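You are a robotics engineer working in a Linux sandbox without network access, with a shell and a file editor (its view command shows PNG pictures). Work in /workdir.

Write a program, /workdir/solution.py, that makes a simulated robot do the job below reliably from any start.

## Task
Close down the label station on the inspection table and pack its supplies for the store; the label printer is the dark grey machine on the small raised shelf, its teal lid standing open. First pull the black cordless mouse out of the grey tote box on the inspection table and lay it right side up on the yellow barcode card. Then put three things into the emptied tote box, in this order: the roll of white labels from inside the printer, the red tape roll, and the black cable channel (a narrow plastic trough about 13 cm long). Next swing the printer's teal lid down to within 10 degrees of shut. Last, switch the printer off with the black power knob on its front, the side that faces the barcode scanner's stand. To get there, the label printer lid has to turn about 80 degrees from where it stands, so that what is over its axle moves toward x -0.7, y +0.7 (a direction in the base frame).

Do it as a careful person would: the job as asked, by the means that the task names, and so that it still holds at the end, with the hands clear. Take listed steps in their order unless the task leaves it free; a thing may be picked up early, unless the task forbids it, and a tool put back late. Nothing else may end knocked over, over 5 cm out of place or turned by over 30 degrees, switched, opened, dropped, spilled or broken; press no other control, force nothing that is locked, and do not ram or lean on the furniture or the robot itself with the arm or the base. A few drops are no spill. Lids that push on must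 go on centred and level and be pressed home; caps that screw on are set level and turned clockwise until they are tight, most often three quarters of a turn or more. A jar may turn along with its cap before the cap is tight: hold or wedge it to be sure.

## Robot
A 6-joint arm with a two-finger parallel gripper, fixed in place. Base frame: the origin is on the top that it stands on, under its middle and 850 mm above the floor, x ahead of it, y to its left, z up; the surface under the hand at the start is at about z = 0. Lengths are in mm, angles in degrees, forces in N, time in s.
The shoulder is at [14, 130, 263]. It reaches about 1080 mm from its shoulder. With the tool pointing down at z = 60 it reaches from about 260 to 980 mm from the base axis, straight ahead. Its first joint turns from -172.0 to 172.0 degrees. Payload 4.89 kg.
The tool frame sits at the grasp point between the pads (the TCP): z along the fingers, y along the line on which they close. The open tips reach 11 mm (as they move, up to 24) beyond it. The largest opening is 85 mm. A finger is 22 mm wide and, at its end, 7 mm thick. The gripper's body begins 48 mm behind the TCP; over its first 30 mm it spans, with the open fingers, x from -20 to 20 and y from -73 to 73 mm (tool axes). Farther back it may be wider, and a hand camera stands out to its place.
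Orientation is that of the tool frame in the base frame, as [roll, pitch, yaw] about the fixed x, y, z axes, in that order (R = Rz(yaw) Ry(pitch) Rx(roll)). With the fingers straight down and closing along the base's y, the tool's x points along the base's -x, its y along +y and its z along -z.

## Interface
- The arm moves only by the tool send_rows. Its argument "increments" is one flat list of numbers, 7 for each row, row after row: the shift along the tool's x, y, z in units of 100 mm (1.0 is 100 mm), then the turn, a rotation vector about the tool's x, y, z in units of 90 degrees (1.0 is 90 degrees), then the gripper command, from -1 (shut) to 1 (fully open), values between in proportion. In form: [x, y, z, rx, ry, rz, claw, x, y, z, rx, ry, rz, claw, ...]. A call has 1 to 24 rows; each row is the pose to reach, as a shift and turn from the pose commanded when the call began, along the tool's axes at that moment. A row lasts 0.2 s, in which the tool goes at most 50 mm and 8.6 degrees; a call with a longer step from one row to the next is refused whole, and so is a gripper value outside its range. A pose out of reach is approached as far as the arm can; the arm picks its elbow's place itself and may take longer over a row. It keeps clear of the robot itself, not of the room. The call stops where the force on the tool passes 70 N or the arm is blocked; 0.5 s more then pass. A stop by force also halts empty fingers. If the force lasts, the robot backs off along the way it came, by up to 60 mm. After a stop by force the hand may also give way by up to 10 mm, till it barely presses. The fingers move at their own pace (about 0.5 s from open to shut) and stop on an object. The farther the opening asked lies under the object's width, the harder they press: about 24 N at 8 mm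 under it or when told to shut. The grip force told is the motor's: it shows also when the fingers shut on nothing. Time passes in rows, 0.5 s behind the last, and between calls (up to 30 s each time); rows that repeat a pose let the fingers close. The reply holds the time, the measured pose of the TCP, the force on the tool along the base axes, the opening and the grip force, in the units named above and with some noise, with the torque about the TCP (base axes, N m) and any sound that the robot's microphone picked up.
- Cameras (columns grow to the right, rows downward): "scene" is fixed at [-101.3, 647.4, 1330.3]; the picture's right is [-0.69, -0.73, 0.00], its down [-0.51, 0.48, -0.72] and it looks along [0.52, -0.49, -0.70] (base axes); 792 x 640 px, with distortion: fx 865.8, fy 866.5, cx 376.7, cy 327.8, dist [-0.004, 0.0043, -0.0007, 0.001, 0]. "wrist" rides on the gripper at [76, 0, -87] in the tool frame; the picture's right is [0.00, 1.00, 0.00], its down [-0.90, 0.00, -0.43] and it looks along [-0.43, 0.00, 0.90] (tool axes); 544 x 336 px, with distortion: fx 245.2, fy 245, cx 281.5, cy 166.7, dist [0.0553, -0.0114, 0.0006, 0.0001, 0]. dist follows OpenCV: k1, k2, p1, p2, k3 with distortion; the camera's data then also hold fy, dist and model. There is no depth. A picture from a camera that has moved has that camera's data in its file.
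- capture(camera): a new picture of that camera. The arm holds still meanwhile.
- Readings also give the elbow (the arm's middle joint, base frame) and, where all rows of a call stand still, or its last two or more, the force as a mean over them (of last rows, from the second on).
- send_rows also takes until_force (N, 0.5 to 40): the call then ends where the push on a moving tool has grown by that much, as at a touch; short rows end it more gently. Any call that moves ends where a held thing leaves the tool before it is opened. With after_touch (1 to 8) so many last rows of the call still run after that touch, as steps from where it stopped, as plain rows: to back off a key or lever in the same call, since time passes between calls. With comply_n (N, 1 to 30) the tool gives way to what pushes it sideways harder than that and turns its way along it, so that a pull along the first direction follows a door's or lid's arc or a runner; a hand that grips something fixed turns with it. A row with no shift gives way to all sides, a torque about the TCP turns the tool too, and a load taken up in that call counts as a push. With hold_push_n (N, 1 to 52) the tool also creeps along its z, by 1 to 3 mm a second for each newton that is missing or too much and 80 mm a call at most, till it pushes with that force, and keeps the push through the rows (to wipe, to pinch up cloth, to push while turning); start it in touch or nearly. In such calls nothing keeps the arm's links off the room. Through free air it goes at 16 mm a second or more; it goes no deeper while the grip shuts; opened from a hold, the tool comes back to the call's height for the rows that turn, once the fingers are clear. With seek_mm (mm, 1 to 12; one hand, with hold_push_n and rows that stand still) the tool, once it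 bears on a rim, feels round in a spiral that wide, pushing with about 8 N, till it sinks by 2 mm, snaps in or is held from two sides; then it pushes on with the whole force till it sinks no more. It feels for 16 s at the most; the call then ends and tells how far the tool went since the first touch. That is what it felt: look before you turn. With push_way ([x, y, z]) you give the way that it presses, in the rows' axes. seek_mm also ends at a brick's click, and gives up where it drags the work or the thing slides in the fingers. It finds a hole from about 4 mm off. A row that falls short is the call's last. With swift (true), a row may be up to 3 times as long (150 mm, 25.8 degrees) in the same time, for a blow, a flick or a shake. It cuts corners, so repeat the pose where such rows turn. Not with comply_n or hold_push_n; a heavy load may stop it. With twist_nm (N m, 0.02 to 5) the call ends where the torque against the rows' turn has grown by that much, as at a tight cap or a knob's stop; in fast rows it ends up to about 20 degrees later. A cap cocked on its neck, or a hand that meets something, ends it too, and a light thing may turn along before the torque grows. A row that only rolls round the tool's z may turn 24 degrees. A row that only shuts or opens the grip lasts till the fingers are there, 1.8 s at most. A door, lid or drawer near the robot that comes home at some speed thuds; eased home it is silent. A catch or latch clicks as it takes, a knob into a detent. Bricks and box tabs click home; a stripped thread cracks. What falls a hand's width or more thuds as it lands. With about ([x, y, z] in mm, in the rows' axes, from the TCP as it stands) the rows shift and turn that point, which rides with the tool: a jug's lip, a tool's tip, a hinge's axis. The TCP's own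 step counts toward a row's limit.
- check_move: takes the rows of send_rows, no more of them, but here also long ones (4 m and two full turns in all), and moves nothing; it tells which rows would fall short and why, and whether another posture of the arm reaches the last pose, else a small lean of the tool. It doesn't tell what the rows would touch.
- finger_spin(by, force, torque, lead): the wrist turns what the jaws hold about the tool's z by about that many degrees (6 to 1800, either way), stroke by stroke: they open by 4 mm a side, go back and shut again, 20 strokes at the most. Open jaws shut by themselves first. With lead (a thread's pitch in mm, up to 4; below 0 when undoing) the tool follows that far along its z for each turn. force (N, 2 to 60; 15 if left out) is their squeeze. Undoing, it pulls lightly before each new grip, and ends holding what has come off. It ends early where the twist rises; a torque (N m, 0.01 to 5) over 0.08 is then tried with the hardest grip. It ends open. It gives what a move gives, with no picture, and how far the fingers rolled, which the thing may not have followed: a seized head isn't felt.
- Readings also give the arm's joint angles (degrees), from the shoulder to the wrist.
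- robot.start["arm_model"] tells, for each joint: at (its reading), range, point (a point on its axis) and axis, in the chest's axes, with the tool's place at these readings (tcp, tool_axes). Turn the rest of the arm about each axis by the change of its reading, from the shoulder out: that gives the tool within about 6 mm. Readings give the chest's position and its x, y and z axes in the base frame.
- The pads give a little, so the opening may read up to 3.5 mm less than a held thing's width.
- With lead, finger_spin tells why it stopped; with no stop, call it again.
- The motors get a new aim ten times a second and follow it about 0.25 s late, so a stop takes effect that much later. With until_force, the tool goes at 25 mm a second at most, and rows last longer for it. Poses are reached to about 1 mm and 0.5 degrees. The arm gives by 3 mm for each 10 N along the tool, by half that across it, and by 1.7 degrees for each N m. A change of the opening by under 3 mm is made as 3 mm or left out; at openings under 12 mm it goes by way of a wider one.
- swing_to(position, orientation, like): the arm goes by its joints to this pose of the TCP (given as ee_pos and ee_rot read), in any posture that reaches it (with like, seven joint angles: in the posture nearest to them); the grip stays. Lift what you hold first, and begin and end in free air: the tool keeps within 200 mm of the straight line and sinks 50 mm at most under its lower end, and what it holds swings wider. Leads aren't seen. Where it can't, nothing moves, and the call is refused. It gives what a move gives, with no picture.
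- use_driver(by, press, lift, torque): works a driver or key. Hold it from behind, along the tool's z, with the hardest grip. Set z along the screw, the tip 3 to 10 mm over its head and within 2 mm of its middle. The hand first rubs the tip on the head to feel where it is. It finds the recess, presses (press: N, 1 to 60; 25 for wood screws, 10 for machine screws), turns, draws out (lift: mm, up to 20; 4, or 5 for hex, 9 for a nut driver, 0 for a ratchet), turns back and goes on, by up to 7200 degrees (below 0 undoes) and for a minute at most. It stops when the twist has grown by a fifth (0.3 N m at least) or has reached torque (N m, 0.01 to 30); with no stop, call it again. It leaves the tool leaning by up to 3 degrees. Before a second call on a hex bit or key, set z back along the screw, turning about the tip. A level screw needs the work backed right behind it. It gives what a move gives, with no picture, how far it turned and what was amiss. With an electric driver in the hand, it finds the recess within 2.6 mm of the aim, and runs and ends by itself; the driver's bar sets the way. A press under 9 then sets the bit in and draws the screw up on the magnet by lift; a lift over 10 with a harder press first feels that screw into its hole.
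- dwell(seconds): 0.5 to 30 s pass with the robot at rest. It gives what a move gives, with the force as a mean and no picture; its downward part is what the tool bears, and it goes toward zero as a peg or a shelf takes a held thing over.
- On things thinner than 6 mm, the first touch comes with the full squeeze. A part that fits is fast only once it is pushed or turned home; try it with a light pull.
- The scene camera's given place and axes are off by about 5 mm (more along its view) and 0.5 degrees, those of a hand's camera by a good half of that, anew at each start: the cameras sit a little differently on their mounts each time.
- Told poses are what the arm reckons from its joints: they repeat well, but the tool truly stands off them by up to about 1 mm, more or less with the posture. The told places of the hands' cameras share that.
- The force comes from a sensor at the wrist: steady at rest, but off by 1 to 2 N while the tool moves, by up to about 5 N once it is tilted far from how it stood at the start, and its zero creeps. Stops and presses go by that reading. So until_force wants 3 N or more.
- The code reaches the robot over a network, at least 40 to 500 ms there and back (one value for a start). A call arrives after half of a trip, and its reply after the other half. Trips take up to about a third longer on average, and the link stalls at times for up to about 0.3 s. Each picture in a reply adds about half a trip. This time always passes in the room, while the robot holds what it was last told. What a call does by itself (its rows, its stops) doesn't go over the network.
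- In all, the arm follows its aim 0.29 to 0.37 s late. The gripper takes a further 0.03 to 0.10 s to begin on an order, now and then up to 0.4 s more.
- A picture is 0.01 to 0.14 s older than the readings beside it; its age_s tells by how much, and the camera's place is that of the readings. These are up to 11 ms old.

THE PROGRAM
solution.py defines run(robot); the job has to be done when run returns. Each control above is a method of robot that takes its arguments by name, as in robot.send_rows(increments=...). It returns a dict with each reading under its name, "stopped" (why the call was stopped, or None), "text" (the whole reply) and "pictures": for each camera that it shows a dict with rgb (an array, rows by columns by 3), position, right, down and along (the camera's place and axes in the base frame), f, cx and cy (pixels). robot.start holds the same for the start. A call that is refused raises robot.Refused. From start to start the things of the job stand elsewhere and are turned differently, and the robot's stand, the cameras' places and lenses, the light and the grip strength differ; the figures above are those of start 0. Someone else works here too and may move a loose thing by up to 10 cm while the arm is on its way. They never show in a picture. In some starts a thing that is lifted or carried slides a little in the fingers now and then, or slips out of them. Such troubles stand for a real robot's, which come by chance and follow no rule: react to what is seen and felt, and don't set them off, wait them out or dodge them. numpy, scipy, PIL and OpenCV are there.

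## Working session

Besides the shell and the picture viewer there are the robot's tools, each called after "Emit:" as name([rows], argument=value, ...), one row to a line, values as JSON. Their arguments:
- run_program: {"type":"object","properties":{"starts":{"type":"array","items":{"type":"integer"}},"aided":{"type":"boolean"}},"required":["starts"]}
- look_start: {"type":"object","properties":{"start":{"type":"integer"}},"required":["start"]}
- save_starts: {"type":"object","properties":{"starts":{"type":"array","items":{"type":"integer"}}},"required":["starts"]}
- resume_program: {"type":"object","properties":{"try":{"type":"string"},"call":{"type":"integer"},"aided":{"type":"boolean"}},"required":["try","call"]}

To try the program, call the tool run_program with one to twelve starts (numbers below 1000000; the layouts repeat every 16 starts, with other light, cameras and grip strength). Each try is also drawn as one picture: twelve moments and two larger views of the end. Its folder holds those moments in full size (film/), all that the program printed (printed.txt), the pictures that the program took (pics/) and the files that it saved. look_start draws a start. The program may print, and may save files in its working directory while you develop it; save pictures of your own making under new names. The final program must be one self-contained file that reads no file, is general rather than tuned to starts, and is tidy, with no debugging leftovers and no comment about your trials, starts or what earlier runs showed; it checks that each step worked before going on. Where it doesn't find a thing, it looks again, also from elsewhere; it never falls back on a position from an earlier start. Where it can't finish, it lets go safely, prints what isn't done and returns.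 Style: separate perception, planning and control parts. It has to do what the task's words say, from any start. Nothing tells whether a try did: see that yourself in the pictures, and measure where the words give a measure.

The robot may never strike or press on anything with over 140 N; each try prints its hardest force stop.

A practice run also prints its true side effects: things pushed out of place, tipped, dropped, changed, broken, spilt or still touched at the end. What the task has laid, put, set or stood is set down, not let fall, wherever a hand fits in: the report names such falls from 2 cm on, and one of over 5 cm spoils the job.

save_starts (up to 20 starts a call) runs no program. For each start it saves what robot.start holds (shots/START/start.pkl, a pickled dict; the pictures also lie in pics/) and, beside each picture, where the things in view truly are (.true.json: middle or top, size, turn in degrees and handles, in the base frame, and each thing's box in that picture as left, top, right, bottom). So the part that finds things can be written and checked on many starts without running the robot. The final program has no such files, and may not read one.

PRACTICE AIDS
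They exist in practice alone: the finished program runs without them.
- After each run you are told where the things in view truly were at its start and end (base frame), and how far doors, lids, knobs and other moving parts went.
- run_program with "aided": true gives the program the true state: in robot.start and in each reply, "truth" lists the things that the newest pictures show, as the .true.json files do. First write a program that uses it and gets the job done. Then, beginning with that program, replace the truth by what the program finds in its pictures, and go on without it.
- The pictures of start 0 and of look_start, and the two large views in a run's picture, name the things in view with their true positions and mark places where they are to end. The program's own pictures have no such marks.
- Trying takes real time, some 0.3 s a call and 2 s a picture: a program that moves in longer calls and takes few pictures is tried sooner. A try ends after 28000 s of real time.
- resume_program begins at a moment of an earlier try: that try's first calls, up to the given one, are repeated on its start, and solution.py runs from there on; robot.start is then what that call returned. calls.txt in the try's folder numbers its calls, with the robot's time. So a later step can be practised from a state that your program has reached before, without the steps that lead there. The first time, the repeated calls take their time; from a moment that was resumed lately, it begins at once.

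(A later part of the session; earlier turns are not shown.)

```bash
cd /workdir && cat parts/f_task.py
```

```text
# ======================================================================================
# Control: the job
# ======================================================================================

class Thing:
    """A loose thing: its usual shapes, how it may be after a fall, and what is known of where it is."""

    def __init__(self, name, usual_shapes, fallen_shapes=(), tumbled_look=None):
        self.name, self.shape, self.tumbled_look = name, usual_shapes[0], tumbled_look
        self.usual_shapes, self.all_shapes = usual_shapes, [*usual_shapes, *fallen_shapes]
        self.pose = self.hint = None
        self.has_fallen = False

    @property
    def position(self):
        return self.pose[:3, 3]

    @property
    def likely_shapes(self):
        return self.all_shapes if self.has_fallen else self.usual_shapes

    def take_hint(self):
        hint, self.hint = self.hint, None
        return hint


class Station:
    """What is known of the station, and the robot's ways of moving about in it and looking at it."""

    def __init__(self, robot):
        self.arm = Arm(robot)
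        self.printer, self.lid = None, LID_OPEN
        self.panel_pictures = []
        self.tote = Thing("tote box", [TOTE])
        self.card = Thing("barcode card", [CARD])
        self.mouse = Thing("mouse", [MOUSE, MOUSE_ON_BACK], tumbled_look=MOUSE_TUMBLED)
        self.roll = Thing("label roll", [ROLL], FALLEN_ROLL)
        self.tape = Thing("red tape roll", [TAPE], FALLEN_TAPE, TAPE_FLAT)
        self.channel = Thing("cable channel", [CHANNEL], FALLEN_CHANNEL, CHANNEL_FLAT)
        self.held = self.grip = None

    # ---- what is in the way

    def resting_things(self):
        return [thing for thing in (self.mouse, self.roll, self.tape, self.channel) if thing.pose is not None]

    def blocks(self, without=None):
        blocks = station_blocks(self.printer) + lid_blocks(self.printer, self.lid)
        if self.tote.pose is not None and without is not self.tote:
            blocks += tote_blocks(self.tote.pose)
        others = [thing for thing in self.resting_things() if thing is not without]
        return blocks + [shape_block(thing.shape, thing.pose) for thing in others]

    def load_blocks(self, tool):
        return [shape_block(self.held.shape, tool @ inverse(self.grip.tool), 6)] if self.held else []

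    def screens(self, without=None):
        return self.blocks(without) + [ROBOT_MAST, ROBOT_STAND] + self.load_blocks(self.arm.tool)

    def planner(self):
        load = load_balls(self.held.shape, self.grip) if self.held else NO_LOAD
        return Planner(self.arm.kin, self.blocks(), self.arm.gap, load)

    def in_tote(self, point):
        return self.tote.pose is not None and np.all(np.abs(place(inverse(self.tote.pose), point)[:2]) < TOTE_INSIDE)

    def shelf_for(self, thing):
        """The pose of the tape if it lies flat in the tote, so that the thing could rest on it; or None."""
        tape = self.tape
        usable = thing is self.channel and tape.pose is not None and tape.shape is TAPE and self.in_tote(tape.position)
        return tape.pose if usable else None

    def level_at(self, point):
        return upright(point * (1, 1, 0), yaw_of(self.printer))

    # ---- moving

    def check_load(self):
        if self.held and self.arm.gap < self.held.shape.width / 2:
            thing, self.held = self.held, None
            thing.hint, thing.has_fallen = self.level_at(self.arm.tool[:3, 3]), True
            self.arm.set_opening(release_opening(thing.shape))
            raise Slipped(thing.name)

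    def move(self, poses, *steps, **guards):
        arrived = self.arm.follow(poses, *steps, **guards)
        self.check_load()
        return arrived

    def travel(self, goal):
        """Takes the tool to a pose by a free way; False if there is none."""
        for _ in range(3):
            route = self.planner().route(self.arm.joints, self.arm.kin.solve(goal)[0])
            if route is None:
                return False
            arrived = self.arm.follow_joints(route, 0.6 if self.held else 0.9)
            self.check_load()
            if arrived:
                return True
        raise Failure("the arm keeps being stopped on its way")

    # ---- taking pictures

    def look(self, eyes, points, without=None, margin=15, unlike=()):
        """A picture of the points from the best of the places, turned unlike the given pictures; or None."""
        camera = self.arm.hand_camera().screened(self.load_blocks(np.eye(4)))
        sides = (-32, 0, 32) if self.held else (0,)
        views = ranked_views(self.planner(), camera, self.blocks(without), eyes, points, self.arm.joints, margin, sides)
        views.sort(key=lambda tool: any(tool[:3, 1] @ picture.pose[:3, 0] > 0.4 for picture in unlike))
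        return self.arm.picture("wrist") if any(self.travel(tool) for tool in views[:6]) else None

    def look_down(self, thing, where, distance, wanted=(0, 0)):
        return self.look(eyes_over(where[:3, 3], distance, wanted), outline_points(thing.shape, where), thing)

    # ---- the printer

    def find_printer(self):
        picture = self.arm.first_picture("scene")
        home = self.arm.joints
        for swing in (-25, 20, -50, None):
            printer, sureness = find_printer(picture)
            if sureness < 0.5:
                printer, sureness = find_printer(self.arm.picture("wrist"))
            if sureness >= 0.5:
                self.printer = printer
                return
            if swing is not None:
                aside = home + (swing, -10, -5, 0, 0, 0)
                self.arm.follow(self.arm.kin.forward(np.linspace(self.arm.joints, aside, 12)), until_force=15)
                picture = self.arm.picture("scene")
        raise NotFound("the printer was not found")

    def measure_printer(self):
        """Fits the printer's place, and the hand camera's on its mount, to its panel seen from several sides."""
        for eye, margin in PANEL_EYES:
            points = place(self.printer, PANEL.thinned(16).point)
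            picture = self.look(eyes_near(self.printer, eye), points, margin=margin, unlike=self.panel_pictures[-2:])
            if picture and not self.panel_pictures:
                printer, sureness = find_printer(picture)
                self.printer = printer if sureness > 0.5 else self.printer
            if picture:
                self.refit_printer(picture)
            if len(self.panel_pictures) == 4:
                break
        if sum(support(match_edges(p, PANEL, "light", self.printer, 4)) > 0.7 for p in self.panel_pictures) < 2:
            raise Failure("the printer's panel could not be measured")

    def refit_printer(self, picture):
        self.panel_pictures.append(picture.screened([]))
        spread = (2.5, 0.3) if len(self.panel_pictures) > 1 else None
        self.printer, change = adjust(self.panel_pictures, PANEL, "light", self.printer, (12, 8, 5, 3, 2, 2), spread)
        self.arm.mount_error = self.arm.mount_error @ change

    # ---- the loose things

    def sightings(self, picture, thing, near=None):
        """Where a picture shows a thing, all over the table or near a point, the likeliest first."""
        area = (self.printer @ pose(TABLE_MIDDLE), TABLE_HALF) if near is None else (self.level_at(near), (170, 170))
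        guesses = [] if thing.pose is None else [thing.pose]
        picture.screened(self.screens(thing))
        found = [self.seated(picture, thing, s)
                 for shape in thing.likely_shapes for s in search(picture, shape.look, *area, guesses)]
        return sorted(found, key=likelihood, reverse=True)

    def seated(self, picture, thing, s):
        """A sighting in the tote is fitted anew at the height of its floor, or of the tape if it lies over that."""
        if thing is self.tote or not self.in_tote(s.pose[:3, 3]):
            return s
        shelf = self.shelf_for(thing)
        on_shelf = shelf is not None and np.linalg.norm(shelf[:2, 3] - s.pose[:2, 3]) < 32
        rise = TOTE_FLOOR + on_shelf * TAPE.size[2] - s.pose[2, 3]
        toward_eye = (picture.eye - s.pose[:3, 3]) / (picture.eye[2] - s.pose[2, 3])
        return sighting(picture, s.look, shifted(s.pose, rise * toward_eye), (4, 2))

    def notice(self, picture, thing, near=None):
        """Notes a thing's place if the picture shows it beyond doubt, or else as a hint if it may be there."""
        found = self.sightings(picture, thing, near)
        for s in found:
            if is_sure(s, picture, 0.45 if self.held and thing is self.tote else 0.65):
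                before = yaw_of(self.printer if thing.pose is None else thing.pose)
                turned = wrap(yaw_of(s.pose) - before, s.look.period) if s.look.period else 0
                thing.pose, thing.hint = upright(s.pose[:3, 3], before + turned), None
                thing.shape = next(shape for shape in thing.all_shapes if shape.look is s.look)
                return True
        if found and found[0].quality > found[0].look.sure - 0.1 and found[0].share > 0.2:
            thing.hint = found[0].pose
        return False

    def locate(self, thing):
        """Finds a thing, and returns a picture that shows it."""
        likely = self.likely_places(thing)
        anywhere = [self.printer @ pose(spot) for spot in SURVEY_SPOTS]
        looked = []
        picture = (self.locate_level(thing, likely, looked) or self.locate_tumbled(thing, looked[:1])
                   or self.locate_level(thing, anywhere, looked) or self.locate_tumbled(thing, looked[1:]))
        if not picture:
            raise NotFound(f"the {thing.name} was not found")
        return picture

    def likely_places(self, thing):
        """Where a thing was, where it fell, and where the scene camera suggests."""
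        yield thing.pose
        yield thing.take_hint()
        for s in self.sightings(self.arm.picture("scene"), thing)[:2]:
            if s.quality > s.look.sure - 0.2 and s.share > 0.3:
                yield s.pose

    def locate_level(self, thing, places, looked):
        """Looks down on each place that has not been looked at, and follows any hint that this gives."""
        for where in places:
            while where is not None and all(separation(where, other)[0] > 40 for other in looked):
                looked.append(where)
                picture = self.look_down(thing, where, 420 if thing is self.tote else 330)
                if picture and self.notice(picture, thing):
                    for other in (self.card, self.tape, self.channel):
                        if other.pose is None and other is not self.held:
                            self.notice(picture, other)
                    return picture
                where = thing.take_hint()
        return None

    def locate_tumbled(self, thing, places):
        """Looks round places for a thing that has come to rest leaning or on end, and then round what is found."""
        if not (thing.has_fallen and thing.tumbled_look):
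            return None
        for where in spread_out(places, 200):
            pictures, found = self.look_round(thing, where, 380)
            if found and np.mean([s.quality for s in found]) > 0.45:
                pictures, found = self.look_round(thing, found[0].pose, 300)
                clear = [s.quality for s in found if s.share > 0.5]
                if len(clear) > 2 and np.median(clear) > thing.tumbled_look.sure:
                    thing.shape = thing.usual_shapes[0]
                    thing.pose = foot_down(thing.shape, found[0].pose)
                    return pictures[0]
        return None

    def look_round(self, thing, where, distance):
        """Pictures of a place from above and from three sides, and the thing's sightings in them in any attitude."""
        where = self.level_at(where[:3, 3])
        pictures = [self.look_down(thing, where, distance, side) for side in ((0, 0), (36, 0), (36, 120), (36, 240))]
        pictures = [picture.screened(self.screens(thing)) for picture in pictures if picture]
        return pictures, search_tumbled(pictures, thing.tumbled_look, where[:3, 3])

    def locate_tote(self):
        """Measures the tote anew, and what is in it."""
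        before, contents = self.tote.pose, [thing for thing in self.resting_things() if self.in_tote(thing.position)]
        picture = self.locate(self.tote)
        for thing in contents:
            if separation(before, self.tote.pose)[0] > 8:
                thing.pose = self.tote.pose @ inverse(before) @ thing.pose
        for thing in contents:
            self.notice(picture, thing, self.tote.position)
        return picture

    def locate_with_holder(self, thing):
        picture = self.locate(thing)
        if self.in_tote(thing.position):
            self.locate_tote()
        return picture

    def still_there(self, picture, thing):
        """False if the picture speaks against a thing being where it was seen."""
        picture.screened(self.screens(thing))
        believed, fitted = (sighting(picture, thing.shape.look, thing.pose, reaches) for reaches in ((), (5, 3)))
        is_near = np.all(np.less(separation(fitted.pose, thing.pose), (7, 5)))
        return believed.share < 0.15 or believed.quality > 0.75 or (fitted.quality > 0.44 and is_near)

    def clutter(self, picture, thing):
        """What lies on the table round a thing, other than itself."""
        if self.in_tote(thing.position):
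            return NO_CLUTTER
        points = find_clutter(picture.screened(self.screens(thing)), thing.position)
        own = [shape_block(thing.shape, thing.pose, 4)]
        return points[distance_to_blocks(picture.eye, unit(points - picture.eye), own) == np.inf]


class Handling:
    """Picks things up and sets them down."""

    ATTEMPTS = 8
    AWKWARD, NO_LANDING = 22.0, 500.0
    LONGEST_SLIDE = 35.0

    def __init__(self, station):
        self.station, self.arm = station, station.arm

    def bring(self, thing, target, places, is_placed):
        """Moves a thing onto or into a target, and looks that it is there."""
        station, trouble = self.station, "it kept being lost"
        in_printer = thing is station.roll
        for attempt in range(self.ATTEMPTS):
            try:
                if in_printer:
                    in_printer = self.take_roll_from_printer()
                else:
                    self.fetch(thing, places, missed_before=attempt in (3, 5))
                if station.held:
                    in_printer = False
                    if self.deliver(target, places) and is_placed():
                        return
            except Slipped:
                continue
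            except NoRoom as lack:
                trouble = lack
                if not in_printer and is_placed():
                    return
        raise Failure(f"the {thing.name} could not be brought to the {target.name} ({trouble})")

    # ---- picking up

    def fetch(self, thing, places, missed_before):
        """Takes a thing where it was last seen, or else looks for it. One that lies awkwardly is slid clear first."""
< truncated lines 313-374 >
..., landing):
        station = self.station
        if station.move([landing.tool], 6, until_force=8) and self.close_on(thing, grip):
            station.move([shifted(landing.tool, 4 * EZ), partway(landing.tool, landing.hover, 0.25)], 5)
            station.move([landing.hover], 15)
            return True
        self.arm.set_opening(opening_for(thing.shape))
        station.move([landing.hover], 10)
        return False

    def close_on(self, thing, grip):
        self.arm.set_opening(0)
        if not thing.shape.width - 7 < self.arm.gap < thing.shape.size[1] + 12:
            return False
        self.station.held, self.station.grip, thing.pose = thing, grip, None
        return True

    def slide_out(self, thing, clutter):
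        """Draws a thing to a freer place with the shut finger tips; False if that can't be done."""
        station, shape = self.station, thing.shape
        if shape.dip is None:
            return False
        planner = Planner(self.arm.kin, station.blocks(thing), 0, landing_floor=0)
        down = -(shape.dip + 6) * EZ
        shifts = freer_places(planner.blocks + [ROBOT_STAND], shape, thing.pose, clutter)
        self.arm.set_opening(0)
        for landing in islice(landings(planner, *touches(shape, thing.pose), NO_CLUTTER, self.arm.joints, 100), 60):
            for shift in shifts:
                way = [shifted(landing.tool, step) for step in (0, down, down + shift, shift)]
                way.append(shifted(landing.hover, shift))
                if planner.path_clearance(polyline(way, 10), landing=True) > 3 and station.travel(landing.hover):
                    self.draw(thing, landing, down, shift)
                    return True
        return False

    def draw(self, thing, landing, down, shift):
        station = self.station
        if station.move([landing.tool], 6, until_force=8):
            station.move([shifted(landing.tool, down - 10 * EZ)], 2, until_force=4)
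            station.move([shifted(self.arm.tool, shift)], 6, hold_push_n=5, push_way=(-self.arm.tool[2, :3]).tolist())
            drawn = (self.arm.tool[:3, 3] - landing.tool[:3, 3]) * (1, 1, 0)
            thing.pose = shifted(thing.pose, drawn)
            station.move([shifted(landing.tool, drawn), shifted(landing.hover, drawn)], 10)
        else:
            station.move([landing.hover], 10)

    def take_roll_from_printer(self):
        """Reaches in for the roll and comes out again, with it if the grip held; False if it is not in there."""
        station = self.station
        self.arm.set_opening(opening_for(ROLL))
        way = list(station_poses(station.printer, WAY_TO_WINDOW))
        if not station.travel(way[0]):
            raise Failure("there is no free way to the printer")
        try:
            if not station.move(way[1:], 12, 4, until_force=15):
                raise Failure("the way into the printer is blocked")
            roll = find_roll_in_printer(self.arm.picture("wrist"), station.printer)
            if roll is not None:
                descent = way_to_roll(self.arm.kin, station.blocks(), station.printer, roll)
                if descent is None:
                    raise NoRoom("the hand has no room to take it")
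                way += descent
                if not (station.move(descent, 8, 3, until_force=10) and self.close_on(station.roll, grips(ROLL)[0])):
                    self.arm.set_opening(opening_for(ROLL))
        finally:
            self.retrace(way)
        station.roll.has_fallen |= roll is None
        return roll is not None

    def retrace(self, way):
        """Goes back to the start of a way from wherever on it the tool is, even if the load is lost meanwhile."""
        way = [way[0]] + polyline(way, 10, 3)
        for _ in range(3):
            if self.arm.follow(way[nearest(way, self.arm.tool)::-1], 12, 4):
                break
        self.station.check_load()

    # ---- setting down

    def deliver(self, target, places):
        """Sets the load down on its target; or else aside, to be taken with a better grip."""
        station = self.station
        for attempt in range(3):
            clutter = station.clutter(station.locate(target), target) if target is station.card else NO_CLUTTER
            if attempt and target is station.tote:
                station.locate_tote()
            if self.set_down(places(), clutter, target):
                return True
        self.put_aside()
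        return False

    def landings_for(self, thing, grip, places, clutter):
        shape, (poses, costs) = thing.shape, places
        planner = Planner(self.arm.kin, self.station.blocks(thing), release_opening(shape), load_balls(shape, grip))
        return landings(planner, poses @ grip.tool, costs, clutter, self.arm.joints)

    def set_down(self, places, clutter, target=None):
        """Lowers the load till it rests, and lets go; False if there is no room or the target has moved."""
        station, thing = self.station, self.station.held
        choices = [g for g in grips(thing.shape) if abs(g.tilt) <= 20] if is_wheel(thing.shape) else [station.grip]
        options = [(landing, g) for g in choices for landing in islice(self.landings_for(thing, g, places, clutter), 3)]
        options.sort(key=lambda option: option[0].cost + option[1].cost)
        landing, grip = next((option for option in options if station.travel(option[0].hover)), (None, None))
        if landing is None or (target and not station.still_there(self.arm.picture("wrist"), target)):
            return False
        if station.move([shifted(landing.tool, 14 * EZ)], 6, until_force=8):
            station.move([shifted(landing.tool, -28 * EZ)], 2, until_force=5)
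        if self.arm.tool[2, 3] - landing.tool[2, 3] > self.LONGEST_SLIDE:
            station.move([landing.hover], 10)
            return False
        station.held, thing.pose = None, levelled(landing.tool @ inverse(grip.tool))
        self.arm.set_opening(max(release_opening(thing.shape), min(self.arm.gap + 10, 85)))
        station.move([shifted(self.arm.tool, 12 * EZ), partway(landing.tool, landing.hover, 0.4)], 6)
        station.move([landing.hover], 20)
        return True

    def put_aside(self):
        """Sets whatever is held down on the table nearby."""
        station = self.station
        for spot in SURVEY_SPOTS[:3]:
            middle = place(station.printer, spot)
            picture = station.look_down(station.card, station.level_at(middle), 330)
            clutter = find_clutter(picture.screened(station.screens()), middle, 200) if picture else NO_CLUTTER
            if self.set_down(places_on_table(middle), clutter):
                return
        raise Failure(f"there is no room to set the {station.held.name} down")


class Job:
    """The steps of closing down the label station."""

    def __init__(self, robot):
        self.station = Station(robot)
        self.handling = Handling(self.station)
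        self.arm = self.station.arm

    def steps(self):
        """The roll and the tape go to the ends of the tote, to leave room for the channel between them."""
        station = self.station
        return [("find the things", self.survey),
                ("lay the mouse on the card", self.lay_mouse_on_card),
                ("put the label roll into the tote", lambda: self.pack(station.roll, 92)),
                ("put the red tape into the tote", lambda: self.pack(station.tape, -85)),
                ("put the cable channel into the tote", lambda: self.pack(station.channel, -5)),
                ("shut the printer's lid", self.shut_lid),
                ("switch the printer off", self.switch_off)]

    def survey(self):
        station = self.station
        station.find_printer()
        scene = self.arm.first_picture("scene")
        for thing in (station.tote, station.card, station.tape, station.channel):
            station.notice(scene, thing)
        station.measure_printer()
        station.notice(station.locate(station.tote), station.mouse, station.tote.position)
        station.locate(station.card)

    # ---- the mouse and the supplies

    def lay_mouse_on_card(self):
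        """A mouse that lies on its back is tipped over first, and then taken again."""
        station, mouse, card = self.station, self.station.mouse, self.station.card

        def places():
            if mouse.shape is MOUSE:
                return places_on_card(card.pose)
            return places_to_turn_over(Planner(self.arm.kin, station.blocks(mouse), opening_for(MOUSE)), card.pose)

        self.handling.bring(mouse, card, places, self.mouse_is_on_card)

    def mouse_is_on_card(self):
        mouse, card = self.station.mouse, self.station.card
        was_upright = mouse.shape is MOUSE
        picture = self.station.locate(mouse)
        is_over_card = np.all(np.abs(place(inverse(card.pose), mouse.position)[:2]) < (35, 25))
        return was_upright and mouse.shape is MOUSE and is_over_card and stray_yellow(picture, card.pose) < 400

    def pack(self, thing, along):
        station, tote = self.station, self.station.tote

        def places():
            return places_in_tote(tote.pose, thing.shape, along, station.shelf_for(thing))

        before = station.locate_tote(), tote.pose, self.arm.tool
        try:
            self.handling.bring(thing, tote, places, lambda: self.is_packed(thing))
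        except NotFound:
            if not self.lies_jumbled_in_tote(thing, *before):
                raise

    def is_packed(self, thing):
        station = self.station
        if not station.notice(station.locate(station.tote), thing, station.tote.position):
            station.locate(thing)
        return station.in_tote(thing.position)

    def lies_jumbled_in_tote(self, thing, old_picture, old_tote, old_tool):
        """Whether a thing that fits none of its looks has come into the tote since a picture was taken."""
        station, tote = self.station, self.station.tote
        station.locate_tote()
        if station.held or not station.travel(tote.pose @ inverse(old_tote) @ old_tool):
            return False
        pictures = old_picture.screened([]), self.arm.picture("wrist")
        middle = find_newcomer(pictures, (old_tote, tote.pose), thing.all_shapes[0].look)
        if middle is not None:
            thing.pose = station.level_at(middle)
        return middle is not None

    # ---- the lid

    def shut_lid(self):
        for _ in range(6):
            angle = self.measure_lid()
            if angle <= 6:
                return
            if angle > LID_PULLED + 12:
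                self.pull_lid(angle)
            else:
                self.push_lid(angle)
        raise Failure("the lid did not shut")

    def measure_lid(self):
        station = self.station
        points = place(station.printer @ lid_frame(station.lid), [(x, 145, z) for x in (0, 151) for z in (0, -105)])
        for eye in LID_EYES:
            picture = station.look(eyes_near(station.printer, eye), points)
            angle, sureness = find_lid_angle(picture, station.printer) if picture else (None, 0)
            if sureness > 0.4:
                station.lid = angle
                return angle
        raise NotFound("the lid was not seen")

    def pull_lid(self, angle):
        """Swings the lid most of the way down by its handle, which lies loosely between the fingers."""
        station = self.station
        angles, way = way_of_handle(self.arm.kin, station.printer, angle)
        self.arm.set_opening(HANDLE_OPENING)
        if not station.travel(backed(way[0], 60)):
            raise Failure("there is no free way to the lid's handle")
        if station.move(way[:1], 6, until_force=8):
            self.arm.set_opening(20)
            station.move(way, 10, 3, until_force=25)
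            station.lid = angles[nearest(way, self.arm.tool)]
            self.arm.set_opening(32)
        station.move([backed(self.arm.tool, 60)], 10)

    def push_lid(self, angle):
        """Eases the lid home with the finger tips on its top."""
        station = self.station
        angles, way = way_of_push(self.arm.kin, station.printer, angle)
        self.arm.set_opening(0)
        if not station.travel(shifted(way[0], 25 * EZ)):
            raise Failure("there is no free way to the top of the lid")
        station.move(way, 6, until_force=15)
        station.lid = max(0, angles[nearest(way, self.arm.tool)])
        station.move([shifted(self.arm.tool, 60 * EZ)], 10)

    # ---- the power knob

    def switch_off(self):
        angle = KNOB_ON
        for _ in range(3):
            self.turn_knob(angle)
            angle, lit = self.read_panel()
            if not lit and angle < KNOB_OFF + 20:
                return
        raise Failure("the printer did not switch off")

    def turn_knob(self, angle):
        station = self.station
        self.arm.set_opening(KNOB_OPENING)
        way = way_of_knob(self.arm.kin, station.blocks(), station.printer, angle)
        if not station.travel(backed(station.printer @ way[0], 60)):
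            raise Failure("there is no free way to the power knob")
        station.refit_printer(self.arm.picture("wrist"))
        way = list(station.printer @ way)
        if station.move(way[:1], 4, until_force=6):
            self.arm.set_opening(0)
            if 3 < self.arm.gap < 14:
                station.move(way, 10, 4.5, until_force=25)
            self.arm.set_opening(25)
        station.move([backed(self.arm.tool, 60)], 8)

    def read_panel(self):
        """The knob's angle, and whether the lamp is lit."""
        station, printer = self.station, self.station.printer
        points = place(printer, [KNOB + (-20, 30, 0), KNOB + (-20, -30, 0), LAMP + (-10, 0, 0)])
        for eye in KNOB_EYES:
            picture = station.look(eyes_near(printer, eye, 0.1), points)
            if picture:
                (angle, sureness), lit = find_knob_angle(picture, printer), lamp_is_lit(picture, printer)
                if sureness > 0.15 and lit is not None:
                    return angle, lit
        raise NotFound("the power knob was not seen")

    def withdraw(self):
        """Lets go of anything held and takes the hand well clear."""
        station = self.station
        if station.held:
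            self.handling.put_aside()
        if station.tote.pose is not None:
            station.look_down(station.tote, station.tote.pose, 450)


def run(robot):
    job = Job(robot)
    steps = job.steps()
    try:
        while steps:
            steps[0][1]()
            steps.pop(0)
        print("The label station is closed down.")
    except (Failure, robot.Refused) as trouble:
        print(f"Stopped, as {trouble}. Not done: {'; '.join(name for name, _ in steps)}.")
    try:
        job.withdraw()
    except (Failure, Slipped, robot.Refused) as trouble:
        print(f"The hand could not be withdrawn: {trouble}.")
```

```bash
cd /workdir && sed -n 308,378p parts/f_task.py; cat tools/resume.py; cat tools/build.sh; cat tools/devlog.py
```

```text
    # ---- picking up

    def fetch(self, thing, places, missed_before):
        """Takes a thing where it was last seen, or else looks for it. One that lies awkwardly is slid clear first."""
        station = self.station
        if thing.pose is not None and self.pick(thing, places, insist=False):
            return
        picture = station.locate_with_holder(thing)
        for _ in range(2):
            plan = self.plan_pick(thing, places, NO_CLUTTER)
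            is_easy = plan and not plan.awkward and not missed_before
            if is_easy or not self.slide_out(thing, station.clutter(picture, thing)):
                break
            picture, missed_before = station.locate_with_holder(thing), False
        self.pick(thing, places, insist=True)

    def pick(self, thing, places, insist):
        """Takes a thing from where it rests; False if it was not there, lies awkwardly or the grip missed."""
        station = self.station
        self.arm.set_opening(opening_for(thing.shape))
        plan = self.plan_pick(thing, places, NO_CLUTTER)
        if plan and plan.awkward and not insist:
            return False
        for _ in range(4):
            if not plan or not station.travel(plan.landing.hover):
                break
            picture, before = self.arm.picture("wrist"), thing.position
            if not (insist or station.still_there(picture, station.tote)):
                station.locate_tote()
                return False
            if not (station.notice(picture, thing, before) or insist) or np.linalg.norm(thing.position - before) > 25:
                return False
            self.arm.set_opening(opening_for(thing.shape))
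            plan = self.plan_pick(thing, places, station.clutter(picture, thing))
            if plan and np.all(np.less(separation(self.arm.tool, plan.landing.hover), (15, 8))):
                break
        if plan and station.travel(plan.landing.hover):
            return self.take(thing, plan.grip, plan.landing)
        if insist:
            raise NoRoom("the hand has no room to take it")
        return False

    def plan_pick(self, thing, places, clutter):
        """The grip that is best both for taking the thing and for setting it down, or None."""
        shape, goals = thing.shape, places()
        options = [(k, grip, lean) for k, grip in enumerate(grips(shape)) for lean in (0, 4, -4, 8, -8)]
        planner = Planner(self.arm.kin, self.station.blocks(thing), opening_for(shape))
        tools = thing.pose @ np.array([leant(shape, grip, lean) for _, grip, lean in options])
        costs = np.array([grip.cost + 0.025 * shape.width * abs(lean) for _, grip, lean in options])
        lowest_tips = (tools[:, 2, :3] @ finger_balls(shape.width)[:, :3].T).min(axis=1) + tools[:, 2, 3]
        costs[lowest_tips < 5 + TOTE_FLOOR * self.station.in_tote(thing.position)] = np.inf
        best, least, later = None, np.inf, {}
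        for landing in landings(planner, tools, costs, clutter, self.arm.joints):
            if landing.cost + min([12, *later.values()]) > least + 3:
                break
            number, grip, _ = options[landing.index]
            kind = number if shape.look.period else grip.tilt
            if kind not in later:
                onward = next(self.landings_for(thing, grip, goals, NO_CLUTTER), None)
                later[kind] = onward.cost if onward else self.NO_LANDING
            if landing.cost + later[kind] < least:
                least = landing.cost + later[kind]
                best = Pick(grip, landing, landing.cost > self.AWKWARD or later[kind] == self.NO_LANDING)
        return best

    def take(self, thing, grip, landing):
        station = self.station
        if station.move([landing.tool], 6, until_force=8) and self.close_on(thing, grip):
            station.move([shifted(landing.tool, 4 * EZ), partway(landing.tool, landing.hover, 0.25)], 5)
            station.move([landing.hover], 15)
"""usage: resume.py run bodyfile : experiment build that takes over the state measured in an earlier run"""
import sys,subprocess;sys.path.insert(0,'/workdir/tools')
from lib import *
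run=sys.argv[1];S,m=mount_of(run);s=dev.load_start(0)
open('/tmp/r.py','w').write(f'''

def _resumed(robot):
    robot.start.setdefault("arm_model", {s["arm_model"]!r})
    job = Job(robot); st = job.station
    st.printer = np.array({S.tolist()}); st.arm.mount_error = np.array({m.tolist()})
    st.tote.pose = st.printer @ pose((-260, -284.5, 0))
    return job, st
'''+open(sys.argv[2]).read())
subprocess.run(['/workdir/tools/exp.sh','/tmp/r.py'])
#!/bin/bash
cd /workdir; cat parts/[a-z]_*.py > solution.py; [ "$1" = final ] || cat tools/devlog.py >> solution.py; python -m py_compile solution.py && rm -rf __pycache__; wc -l solution.py


# ---- development logging
import time as _time, traceback as _tb
_L = {"f": None, "n": 0}
def _log(*a):
    print(*a, file=_L["f"], flush=True)
def _fmt(T):
    st = _L.get("st")
    if T is None: return "None"
    if st is not None and st.printer is not None: T = inverse(st.printer) @ T
    return f"({T[0,3]:.1f},{T[1,3]:.1f},{T[2,3]:.1f}|{yaw_of(T):.0f},t{np.degrees(np.arccos(min(1,abs(T[2,2])))):.0f})"
def _wrap(cls, name, show):
    f = getattr(cls, name) if cls else globals()[name]
    def g(*a, **k):
        t0 = _time.process_time(); r = f(*a, **k)
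        m = show(r, *a, **k)
        if m: _log(f"[{_L['n']}] {name} {m} {_time.process_time()-t0:.1f}s")
        return r
    setattr(cls, name, g) if cls else globals().__setitem__(name, g)
def _send_show(r, s, poses, **g):
    _L["n"] += 1; d = s.reading
    return f"t={d['t']:.0f} n={len(poses)} {g or ''} {_fmt(s.tool)} err={separation(s.tool,poses[-1])[0]:.1f} F={d['contact_force']} gap={d['finger_gap']} {(d['stopped'] or '')[:75]} {[l[:70] for l in d['text'].splitlines() if 'heard' in l or 'leant' in l] or ''}"
def _pic_show(r, s, camera):
    _L["n"] += 1
    return camera + " eye " + _fmt(r.pose)
_wrap(Arm, "_send", _send_show); _wrap(Arm, "picture", _pic_show)
_wrap(Station, "sightings", lambda r, s, p, th, *a: th.name + " " + " ".join(f"{_fmt(x.pose)}{x.quality:.2f}/{x.share:.1f}{'' if x.look is th.all_shapes[0].look else '#%d' % [k.look is x.look for k in th.all_shapes].index(True)}" for x in r[:3]))
_wrap(Station, "still_there", lambda r, s, p, th: f"{th.name} {r} q={(lambda x: (round(x.quality,2), round(x.share,2), np.round(separation(x.pose,th.pose),1)))(sighting(p,th.shape.look,th.pose,(5,3)))}")
_wrap(Station, "refit_printer", lambda r, s, p: f"base {s.printer[:2,3].round(2).tolist()} {yaw_of(s.printer):.2f} mount {s.arm.mount_error[:3,3].round(1)} {Rotation.from_matrix(s.arm.mount_error[:3,:3]).as_rotvec(degrees=True).round(2)}")
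_wrap(Station, "clutter", lambda r, *a: f"{len(r)}")
_wrap(Station, "travel", lambda r, s, g: "" if r else "NO ROUTE " + _fmt(g))
_wrap(Handling, "plan_pick", lambda r, s, th, *a: f"{th.name} tilt {r[0].tilt} cost {r[1].cost:.1f} {_fmt(r[1].tool)} {r[2]}" if r else "None")
_wrap(Handling, "slide_out", lambda r, s, th, *a: f"{th.name} {r}")
_wrap(Handling, "set_down", lambda r, *a: f"{r}")
for _n in ("stray_yellow", "find_lid_angle", "find_knob_angle", "lamp_is_lit", "find_newcomer"): _wrap(None, _n, lambda r, *a: f"{r}")
_wrap(None, "find_printer", lambda r, *a: f"{_fmt(r[0])} {r[1]:.2f}")
_wrap(None, "search", lambda r, p, look, m, *a: "roll " + " ".join(f"{_fmt(x.pose)}{x.quality:.2f}/{x.share:.1f}" for x in r[:3]) if m[2,3] > 200 else "")
_wrap(None, "find_roll_in_printer", lambda r, *a: _fmt(r))
_check = Station.check_load
def _checked(s):
    try: _check(s)
    except Slipped as e: _log(f"[{_L['n']}] SLIP {e} at {_fmt(s.arm.tool)}"); print("slip", e); raise
Station.check_load = _checked
_wrap(None, "way_to_roll", lambda r, *a: f"{r and [_fmt(t) for t in r[4::5]]}")
_init = Station.__init__
def _i(s, robot): _L["st"] = s; _init(s, robot)
Station.__init__ = _i
_run = run
def run(robot):
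    _L["f"] = open("log.txt", "w"); t0 = _time.time()
    try: _run(robot)
    except Exception: _log(_tb.format_exc()); print(_tb.format_exc()[-1500:])
    print([l for l in _L["st"].arm.reading["text"].splitlines() if "hardest" in l], "calls", _L["n"], "wall", round(_time.time() - t0), "cpu", round(_time.process_time()))
_wrap(None, "search_tumbled", lambda r, *a: f"{r and _fmt(r[0].pose)} z{r and r[0].pose[2,2].round(2)} {[(round(s.quality,2), round(float(s.share),1)) for s in r]}")
```

```bash
cd /workdir && cat parts/b_z.py
```

```text
# ======================================================================================
# Perception: how the things look, and finding them
# ======================================================================================

# How a thing looks in one way of resting, with the origin under its middle and x along its length:
#   edges, colour   its edges and the colour map they show in
#   band            the range of that map on the thing
#   core            the side and height of a square over its middle, and the least share of it within the band
#   period          the turn about z after which it looks the same (0: any)
#   sure            the quality that puts a sighting beyond doubt
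#   solid           whether the band reaches all its edges
#   test            a further test that a sighting has to pass
Look = namedtuple("Look", "edges colour band core period sure solid test", defaults=(0.75, True, None))
Sighting = namedtuple("Sighting", "pose look quality share")

ON_SIDE = pose((0, 0, 0), np.column_stack([EX, EZ, -EY]))
FRONT = pose((0, 0, 0), np.column_stack([-EY, EZ, -EX]))


def lacks_wheel(picture, mouse):
    """Whether both ends of the mouse are in view, and neither has the bright wheel in its dark slot."""
    spots = np.array([(x, y, 33) for x in (-30, 30) for y in range(-8, 9)])
    probes = place(mouse, spots[:, None, None] + [[(x, y, 0) for x in (-4, 0, 4)] for y in (0, -5.5, 5.5)])
    wheel, left, right = picture.sample("light", probes).mean(axis=2).T
    return picture.shows(probes).all() and step_strength("light", wheel, np.maximum(left, right)).max() < 0.3


TOTE_RIM = 100
TOTE_OPEN = Look(Edges.prism(rectangle(300, 200), 0, 97.5, -1, 14).tapered(0.077)
                 + Edges.mark(rectangle(276.4, 176.6), TOTE_RIM, -1, 14),
                 "light", (0.08, 0.8), (190, 60, 0.55), 180, 0.5, False)
CARD_FLAT = Look(Edges.mark(rectangle(99.6, 64.6), 1, 1), "yellow", (0.4, 2), (60, 1, 0.25), 180, 0.65, False)

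MOUSE_UPRIGHT = Look(Edges.prism(rectangle(109.2, 59.2, 9), 6, 18, -1), "light", (-1, 0.42), (48, 20, 0.8), 180,
                     test=lambda picture, where: not lacks_wheel(picture, where))
MOUSE_UPTURNED = MOUSE_UPRIGHT._replace(edges=MOUSE_UPRIGHT.edges.moved(pose(10 * EZ)), test=lacks_wheel)
MOUSE_LAYERS = [(rectangle(92, 42), 0), *[(rectangle(109.2, 59.2, 9), z) for z in (9, 17)], (rectangle(96, 46), 31)]
MOUSE_TUMBLED = MOUSE_UPRIGHT._replace(edges=Edges.hull(MOUSE_LAYERS, -1), test=None)

TAPE_FLAT = Look(Edges.prism(circle(33.7), 1, 19, 1) + Edges.mark(circle(20.7), 19, -1),
                 "red", (0.4, 2), (66, 11, 0.35), 0, 0.75, False)
TAPE_ON_EDGE = Look(Edges.prism(circle(33.7), -9, 9, 1).moved(shifted(ON_SIDE, 34 * EZ)),
                    "red", (0.4, 2), (36, 45, 0.35), 180)

CHANNEL_FLAT = Look(Edges.prism(rectangle(129, 25.3), 2, 16, -1), "light", (-1, 0.35), (18, 14, 0.7), 180)
CHANNEL_UPTURNED = CHANNEL_FLAT._replace(edges=CHANNEL_FLAT.edges.moved(pose(8 * EZ)))
CHANNEL_ON_SIDE = Look(Edges.prism(rectangle(129, 14), 6.5, 32.5, -1), "light", (-1, 0.35), (12, 22, 0.7), 180, 0.8)

ROLL_AXLE = shifted(ON_SIDE, 38.5 * EZ)
ROLL_COLLARS = Edges.collars(circle(38.4, 24), -27.5, 27.5, 1).moved(ROLL_AXLE)
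ROLL_FLANGE = Edges.mark(circle(38.5), 30, -1).moved(ROLL_AXLE)
ROLL_LYING = Look(Edges.prism(circle(38), -27, 27, 1).moved(ROLL_AXLE), "light", (0.5, 2), (40, 46, 0.8), 180, 0.6)
ROLL_IN_SHADE = ROLL_LYING._replace(band=(0.22, 2), sure=0.3)
ROLL_FLANKS = Edges.flanks(circle(38), -27, 27, 1).moved(ROLL_AXLE)
ROLL_ASLANT = ROLL_IN_SHADE._replace(edges=ROLL_COLLARS + ROLL_FLANKS, sure=0.45)
ROLL_ON_WHITE = Look(ROLL_COLLARS + ROLL_FLANGE + ROLL_FLANGE.moved(upright((0, 0, 0), 180)),
                     "light", (0.7, 2), (36, 60, 0.85), 180, 0.9, False)
ROLL_ON_END = Look(Edges.mark(circle(38.5), 60, -1) + Edges.mark(circle(12), 60, -1),
                   "light", (-1, 0.65), (48, 60, 0.6), 0, 0.8, False)

# The printer's frame lies on the table under the roll's cradle, x from its front to its back.
PANEL = (Edges.mark(rectangle(47.7, 47.8) + (70, 244), 150.1, 1)
         + Edges.mark(rectangle(91, 24.8) + (-30.2, 330.3), 153.2, 1)
         + Edges.prism(circle(17.9, 12) + (-50.2, 255.2), 150, 154.4, 1, 10)).moved(FRONT)
HOOD = Edges.prism(rectangle(156, 276) + (78, 0), -108, 0, 1, 12)
LAMP, KNOB, HINGE = np.array([-154, 50, 255]), np.array([-163, -70, 240]), np.array([78, 0, 395])
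CRADLE = pose((0, 0, 285.5))
KNOB_ON, KNOB_OFF, LID_OPEN = 45, -45, 85


def lid_frame(angle):
    """In the printer's frame: x along the lid from its hinge, z out of its top."""
    return pose(HINGE, turn(EY, angle) @ turn(EZ, 180))


def knob_pointer(angle):
    return turn(EX, angle) @ EZ


def spread_out(poses, apart):
    """Yields those of the poses that lie some way from the ones yielded before."""
    chosen = []
    for t in poses:
        if all(np.linalg.norm(t[:3, 3] - other[:3, 3]) > apart for other in chosen):
            chosen.append(t)
            yield t


def in_band(look, values):
    return (values > look.band[0]) & (values < look.band[1])


def sighting(picture, look, guess, reaches=(10, 6, 3, 2)):
    fitted, _ = adjust([picture], look.edges, look.colour, guess, reaches)
    matches = match_edges(picture, look.edges, look.colour, fitted, 6 if look is TOTE_OPEN else 4)
    quality = support(matches)
    if quality and look.solid:
        inward = look.edges.sign[0] * (2 + 1.5 * matches.pixel[:, None]) * matches.across
        quality *= np.mean(in_band(look, picture.sample(look.colour, matches.point + inward)))
    if quality and look.test and not look.test(picture, fitted):
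        quality = 0.0
    return Sighting(fitted, look, quality, matches.share)


def likelihood(s):
    return s.quality * min(1, s.share / 0.7)


def is_sure(s, picture, least_share):
    return s.quality >= s.look.sure and s.share > least_share and np.linalg.norm(s.pose[:3, 3] - picture.eye) < 560


def level_grid(half, step, height=0.0):
    xs, ys = np.meshgrid(*[np.arange(-h, h + 1, step) for h in half])
    return np.stack([xs, ys, np.full(xs.shape, height)], axis=-1)


def search(picture, look, middle, half, guesses=()):
    """Sightings of a thing that rests within a level rectangle, the likeliest first."""
    step, yaw_step = (9.0, 5) if look is TOTE_OPEN else (6.0, 10)
    side, height, least_fill = look.core
    spots = place(middle, level_grid(half, step))
    probes = spots + height * EZ
    shown, value = picture.shows(probes), picture.sample(look.colour, probes)
    filled, seen = (ndimage.uniform_filter(mask.astype(float), round(side / step), mode="constant")
                    for mask in (shown & in_band(look, value), shown))
    seeds = spots[filled > least_fill * np.maximum(seen, 0.3)]
    if len(seeds):
        yaws = yaw_of(middle) + np.arange(0, max(look.period, 1), yaw_step)
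        poses = np.repeat([upright((0, 0, 0), yaw) for yaw in yaws], len(seeds), axis=0)
        poses[:, :3, 3] = np.tile(seeds, (len(yaws), 1))
        scores = contrast(picture, look.edges.thinned(80), look.colour, poses, 1.1 * step)
        guesses = [*guesses, *islice(spread_out(poses[np.argsort(-scores)[:400]], 20), 5)]
    return sorted((sighting(picture, look, t) for t in guesses), key=likelihood, reverse=True)


def search_tumbled(pictures, look, middle):
    """The sightings of a thing in any attitude near a point, one in each of its pictures from several sides.

    Poses are drawn at random where all the pictures show the thing's colour, and the best are varied round by round.
    """
    spots = np.array([level_grid((220, 220), 5, height) for height in range(10, 120, 5)]) + middle * (1, 1, 0)
    shown = np.array([picture.shows(spots) for picture in pictures])
    coloured = np.array([in_band(look, picture.sample(look.colour, spots)) for picture in pictures])
    seeds = spots[ndimage.binary_erosion((shown.sum(axis=0) >= 2) & np.all(coloured | ~shown, axis=0))]
    if not len(seeds):
        return []
    random, centre = np.random.default_rng(0), pose(look.edges.point.mean(axis=0))
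    edges = look.edges.moved(inverse(centre))
    poses = stacked(random.choice(seeds, 5000), Rotation.random(5000, random))
    for spread in (10, 8, 6, 4.5, 3.5, 2.5):
        sunk = np.maximum(-(poses[:, 2, :3] @ edges.point.T).min(axis=1) - poses[:, 2, 3], 0)
        scores = sum(contrast(picture, edges.thinned(120), look.colour, poses, 1 + spread) for picture in pictures)
        best = poses[np.argsort(0.03 * sunk - scores)[:75]]
        shifts, turns = spread * random.standard_normal((2, 1500, 3))
        poses = np.repeat(best, 20, axis=0) @ stacked(0.6 * shifts, Rotation.from_rotvec(1.2 * turns, degrees=True))
    fits = [adjust(pictures, edges, look.colour, t, (6, 4, 3, 2), level=False)[0] @ inverse(centre) for t in best[:12]]
    return max(([sighting(picture, look, t, ()) for picture in pictures] for t in fits),
               key=lambda sightings: sum(map(likelihood, sightings)))


def find_printer(picture):
    """The pose of the printer's frame, from its lit lamp and the marks round it, and how sure that is."""
    glow = (picture.maps["red"] > 0.12) & (picture.maps["light"] > 0.55)
    labels, count = ndimage.label(ndimage.binary_opening(glow, iterations=2))
    poses = []
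    for row, column in ndimage.center_of_mass(glow, labels, range(1, count + 1)):
        ray = picture.rays([column, row])
        if ray[2] < -0.1:
            lamp = picture.eye + ray * (LAMP[2] - picture.eye[2]) / ray[2]
            bearing = np.degrees(np.arctan2(ray[1], ray[0]))
            poses += [upright(lamp, bearing + yaw) @ pose(-LAMP) for yaw in range(-66, 67, 3)]
    if not poses:
        return None, 0.0
    poses = np.array(poses)
    guess = poses[np.argmax(contrast(picture, PANEL, "light", poses, 7))]
    fitted, _ = adjust([picture], PANEL, "light", guess)
    return fitted, contrast(picture, PANEL, "light", fitted[None], 6)[0]


def find_roll_in_printer(picture, printer):
    """The pose of the label roll on the printer's deck, or wedged aslant between the cradle's cheeks; or None."""
    wedged = [printer @ pose((x, -5 * side, 338), turn(EX, 50 * side)) @ pose(-38.5 * EZ)
              for side in (1, -1) for x in range(-40, 51, 6)]
    found = [sighting(picture, ROLL_ASLANT, guess, (5, 3, 2)) for guess in wedged]
    found += search(picture, ROLL_IN_SHADE, printer @ CRADLE, (60, 102))
    found = [s for s in found if is_sure(s, picture, 0.6) and place(inverse(printer), s.pose[:3, 3])[0] < 64]
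    return max(found, key=likelihood).pose if found else None


def find_lid_angle(picture, printer):
    """How far the lid stands open, and how sure that is."""
    angles = np.arange(-2, 100)
    scores = contrast(picture, HOOD, "teal", np.array([printer @ lid_frame(a) for a in angles]), 5)
    return angles[np.argmax(ndimage.uniform_filter1d(scores, 3))], scores.max()


def find_knob_angle(picture, printer):
    """Where the white dot on the knob points, and how sure that is."""
    angles = np.arange(KNOB_OFF - 15, KNOB_ON + 16, 3)
    dots = np.array([KNOB + 7.5 * knob_pointer(a) - 14 * EX for a in angles])
    rings = dots[:, None] + place(FRONT, np.c_[circle(4, 8), np.zeros(8)])
    dot, ring = (picture.sample("light", place(printer, points)) for points in (dots, rings))
    scores = dot - np.sort(ring, axis=1)[:, -2]
    return angles[np.argmax(scores)], scores.max()


def lamp_is_lit(picture, printer):
    """None where the lamp isn't in view."""
    points = place(printer, LAMP + place(FRONT, np.c_[circle(8, 8), np.zeros(8)]))
    return bool(np.median(picture.sample("light", points)) > 0.55) if picture.shows(points).all() else None


def stray_yellow(picture, card, step=2.0):
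    """The area round a card's supposed place, but outside it, that is as yellow as the card."""
    grid = level_grid((130, 130), step)
    points = place(card, grid)
    yellow = picture.shows(points) & in_band(CARD_FLAT, picture.sample("yellow", points))
    return np.sum(yellow & np.any(np.abs(grid[..., :2]) > (58, 40), axis=-1)) * step ** 2


def find_clutter(picture, middle, half=150, step=3.0):
    """Points of the table round middle that dark or red things lie on."""
    points = level_grid((half, half), step, 8.0) + middle * (1, 1, 0)
    taken = picture.shows(points) & ((picture.sample("light", points) < 0.42) | (picture.sample("red", points) > 0.6))
    return points[::2, ::2][ndimage.binary_opening(taken, np.ones((3, 3)))[::2, ::2]]


def find_newcomer(pictures, totes, look, step=2.0):
    """Where something of a look's colour came into the tote between two like pictures, clear of its rim; or None."""
    grid = level_grid((148, 98), step, TOTE_RIM)
    points = [place(tote, grid) for tote in totes]
    old, new = (picture.sample(look.colour, p) for picture, p in zip(pictures, points))
    changed = step_strength(look.colour, *(new, old)[::int(look.edges.sign[0])]) > 0.6
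    changed &= pictures[0].shows(points[0]) & pictures[1].shows(points[1]) & in_band(look, new)
    changed = ndimage.binary_opening(changed, np.ones((3, 3)))
    on_rim = np.any(np.abs(grid[..., :2]) > (140, 90), axis=-1)
    if changed.sum() * step ** 2 < 250 or (changed & on_rim).sum() * step ** 2 > 60:
        return None
    ray = points[1][changed].mean(axis=0) - pictures[1].eye
    return pictures[1].eye + ray * (25 - pictures[1].eye[2]) / ray[2]
```

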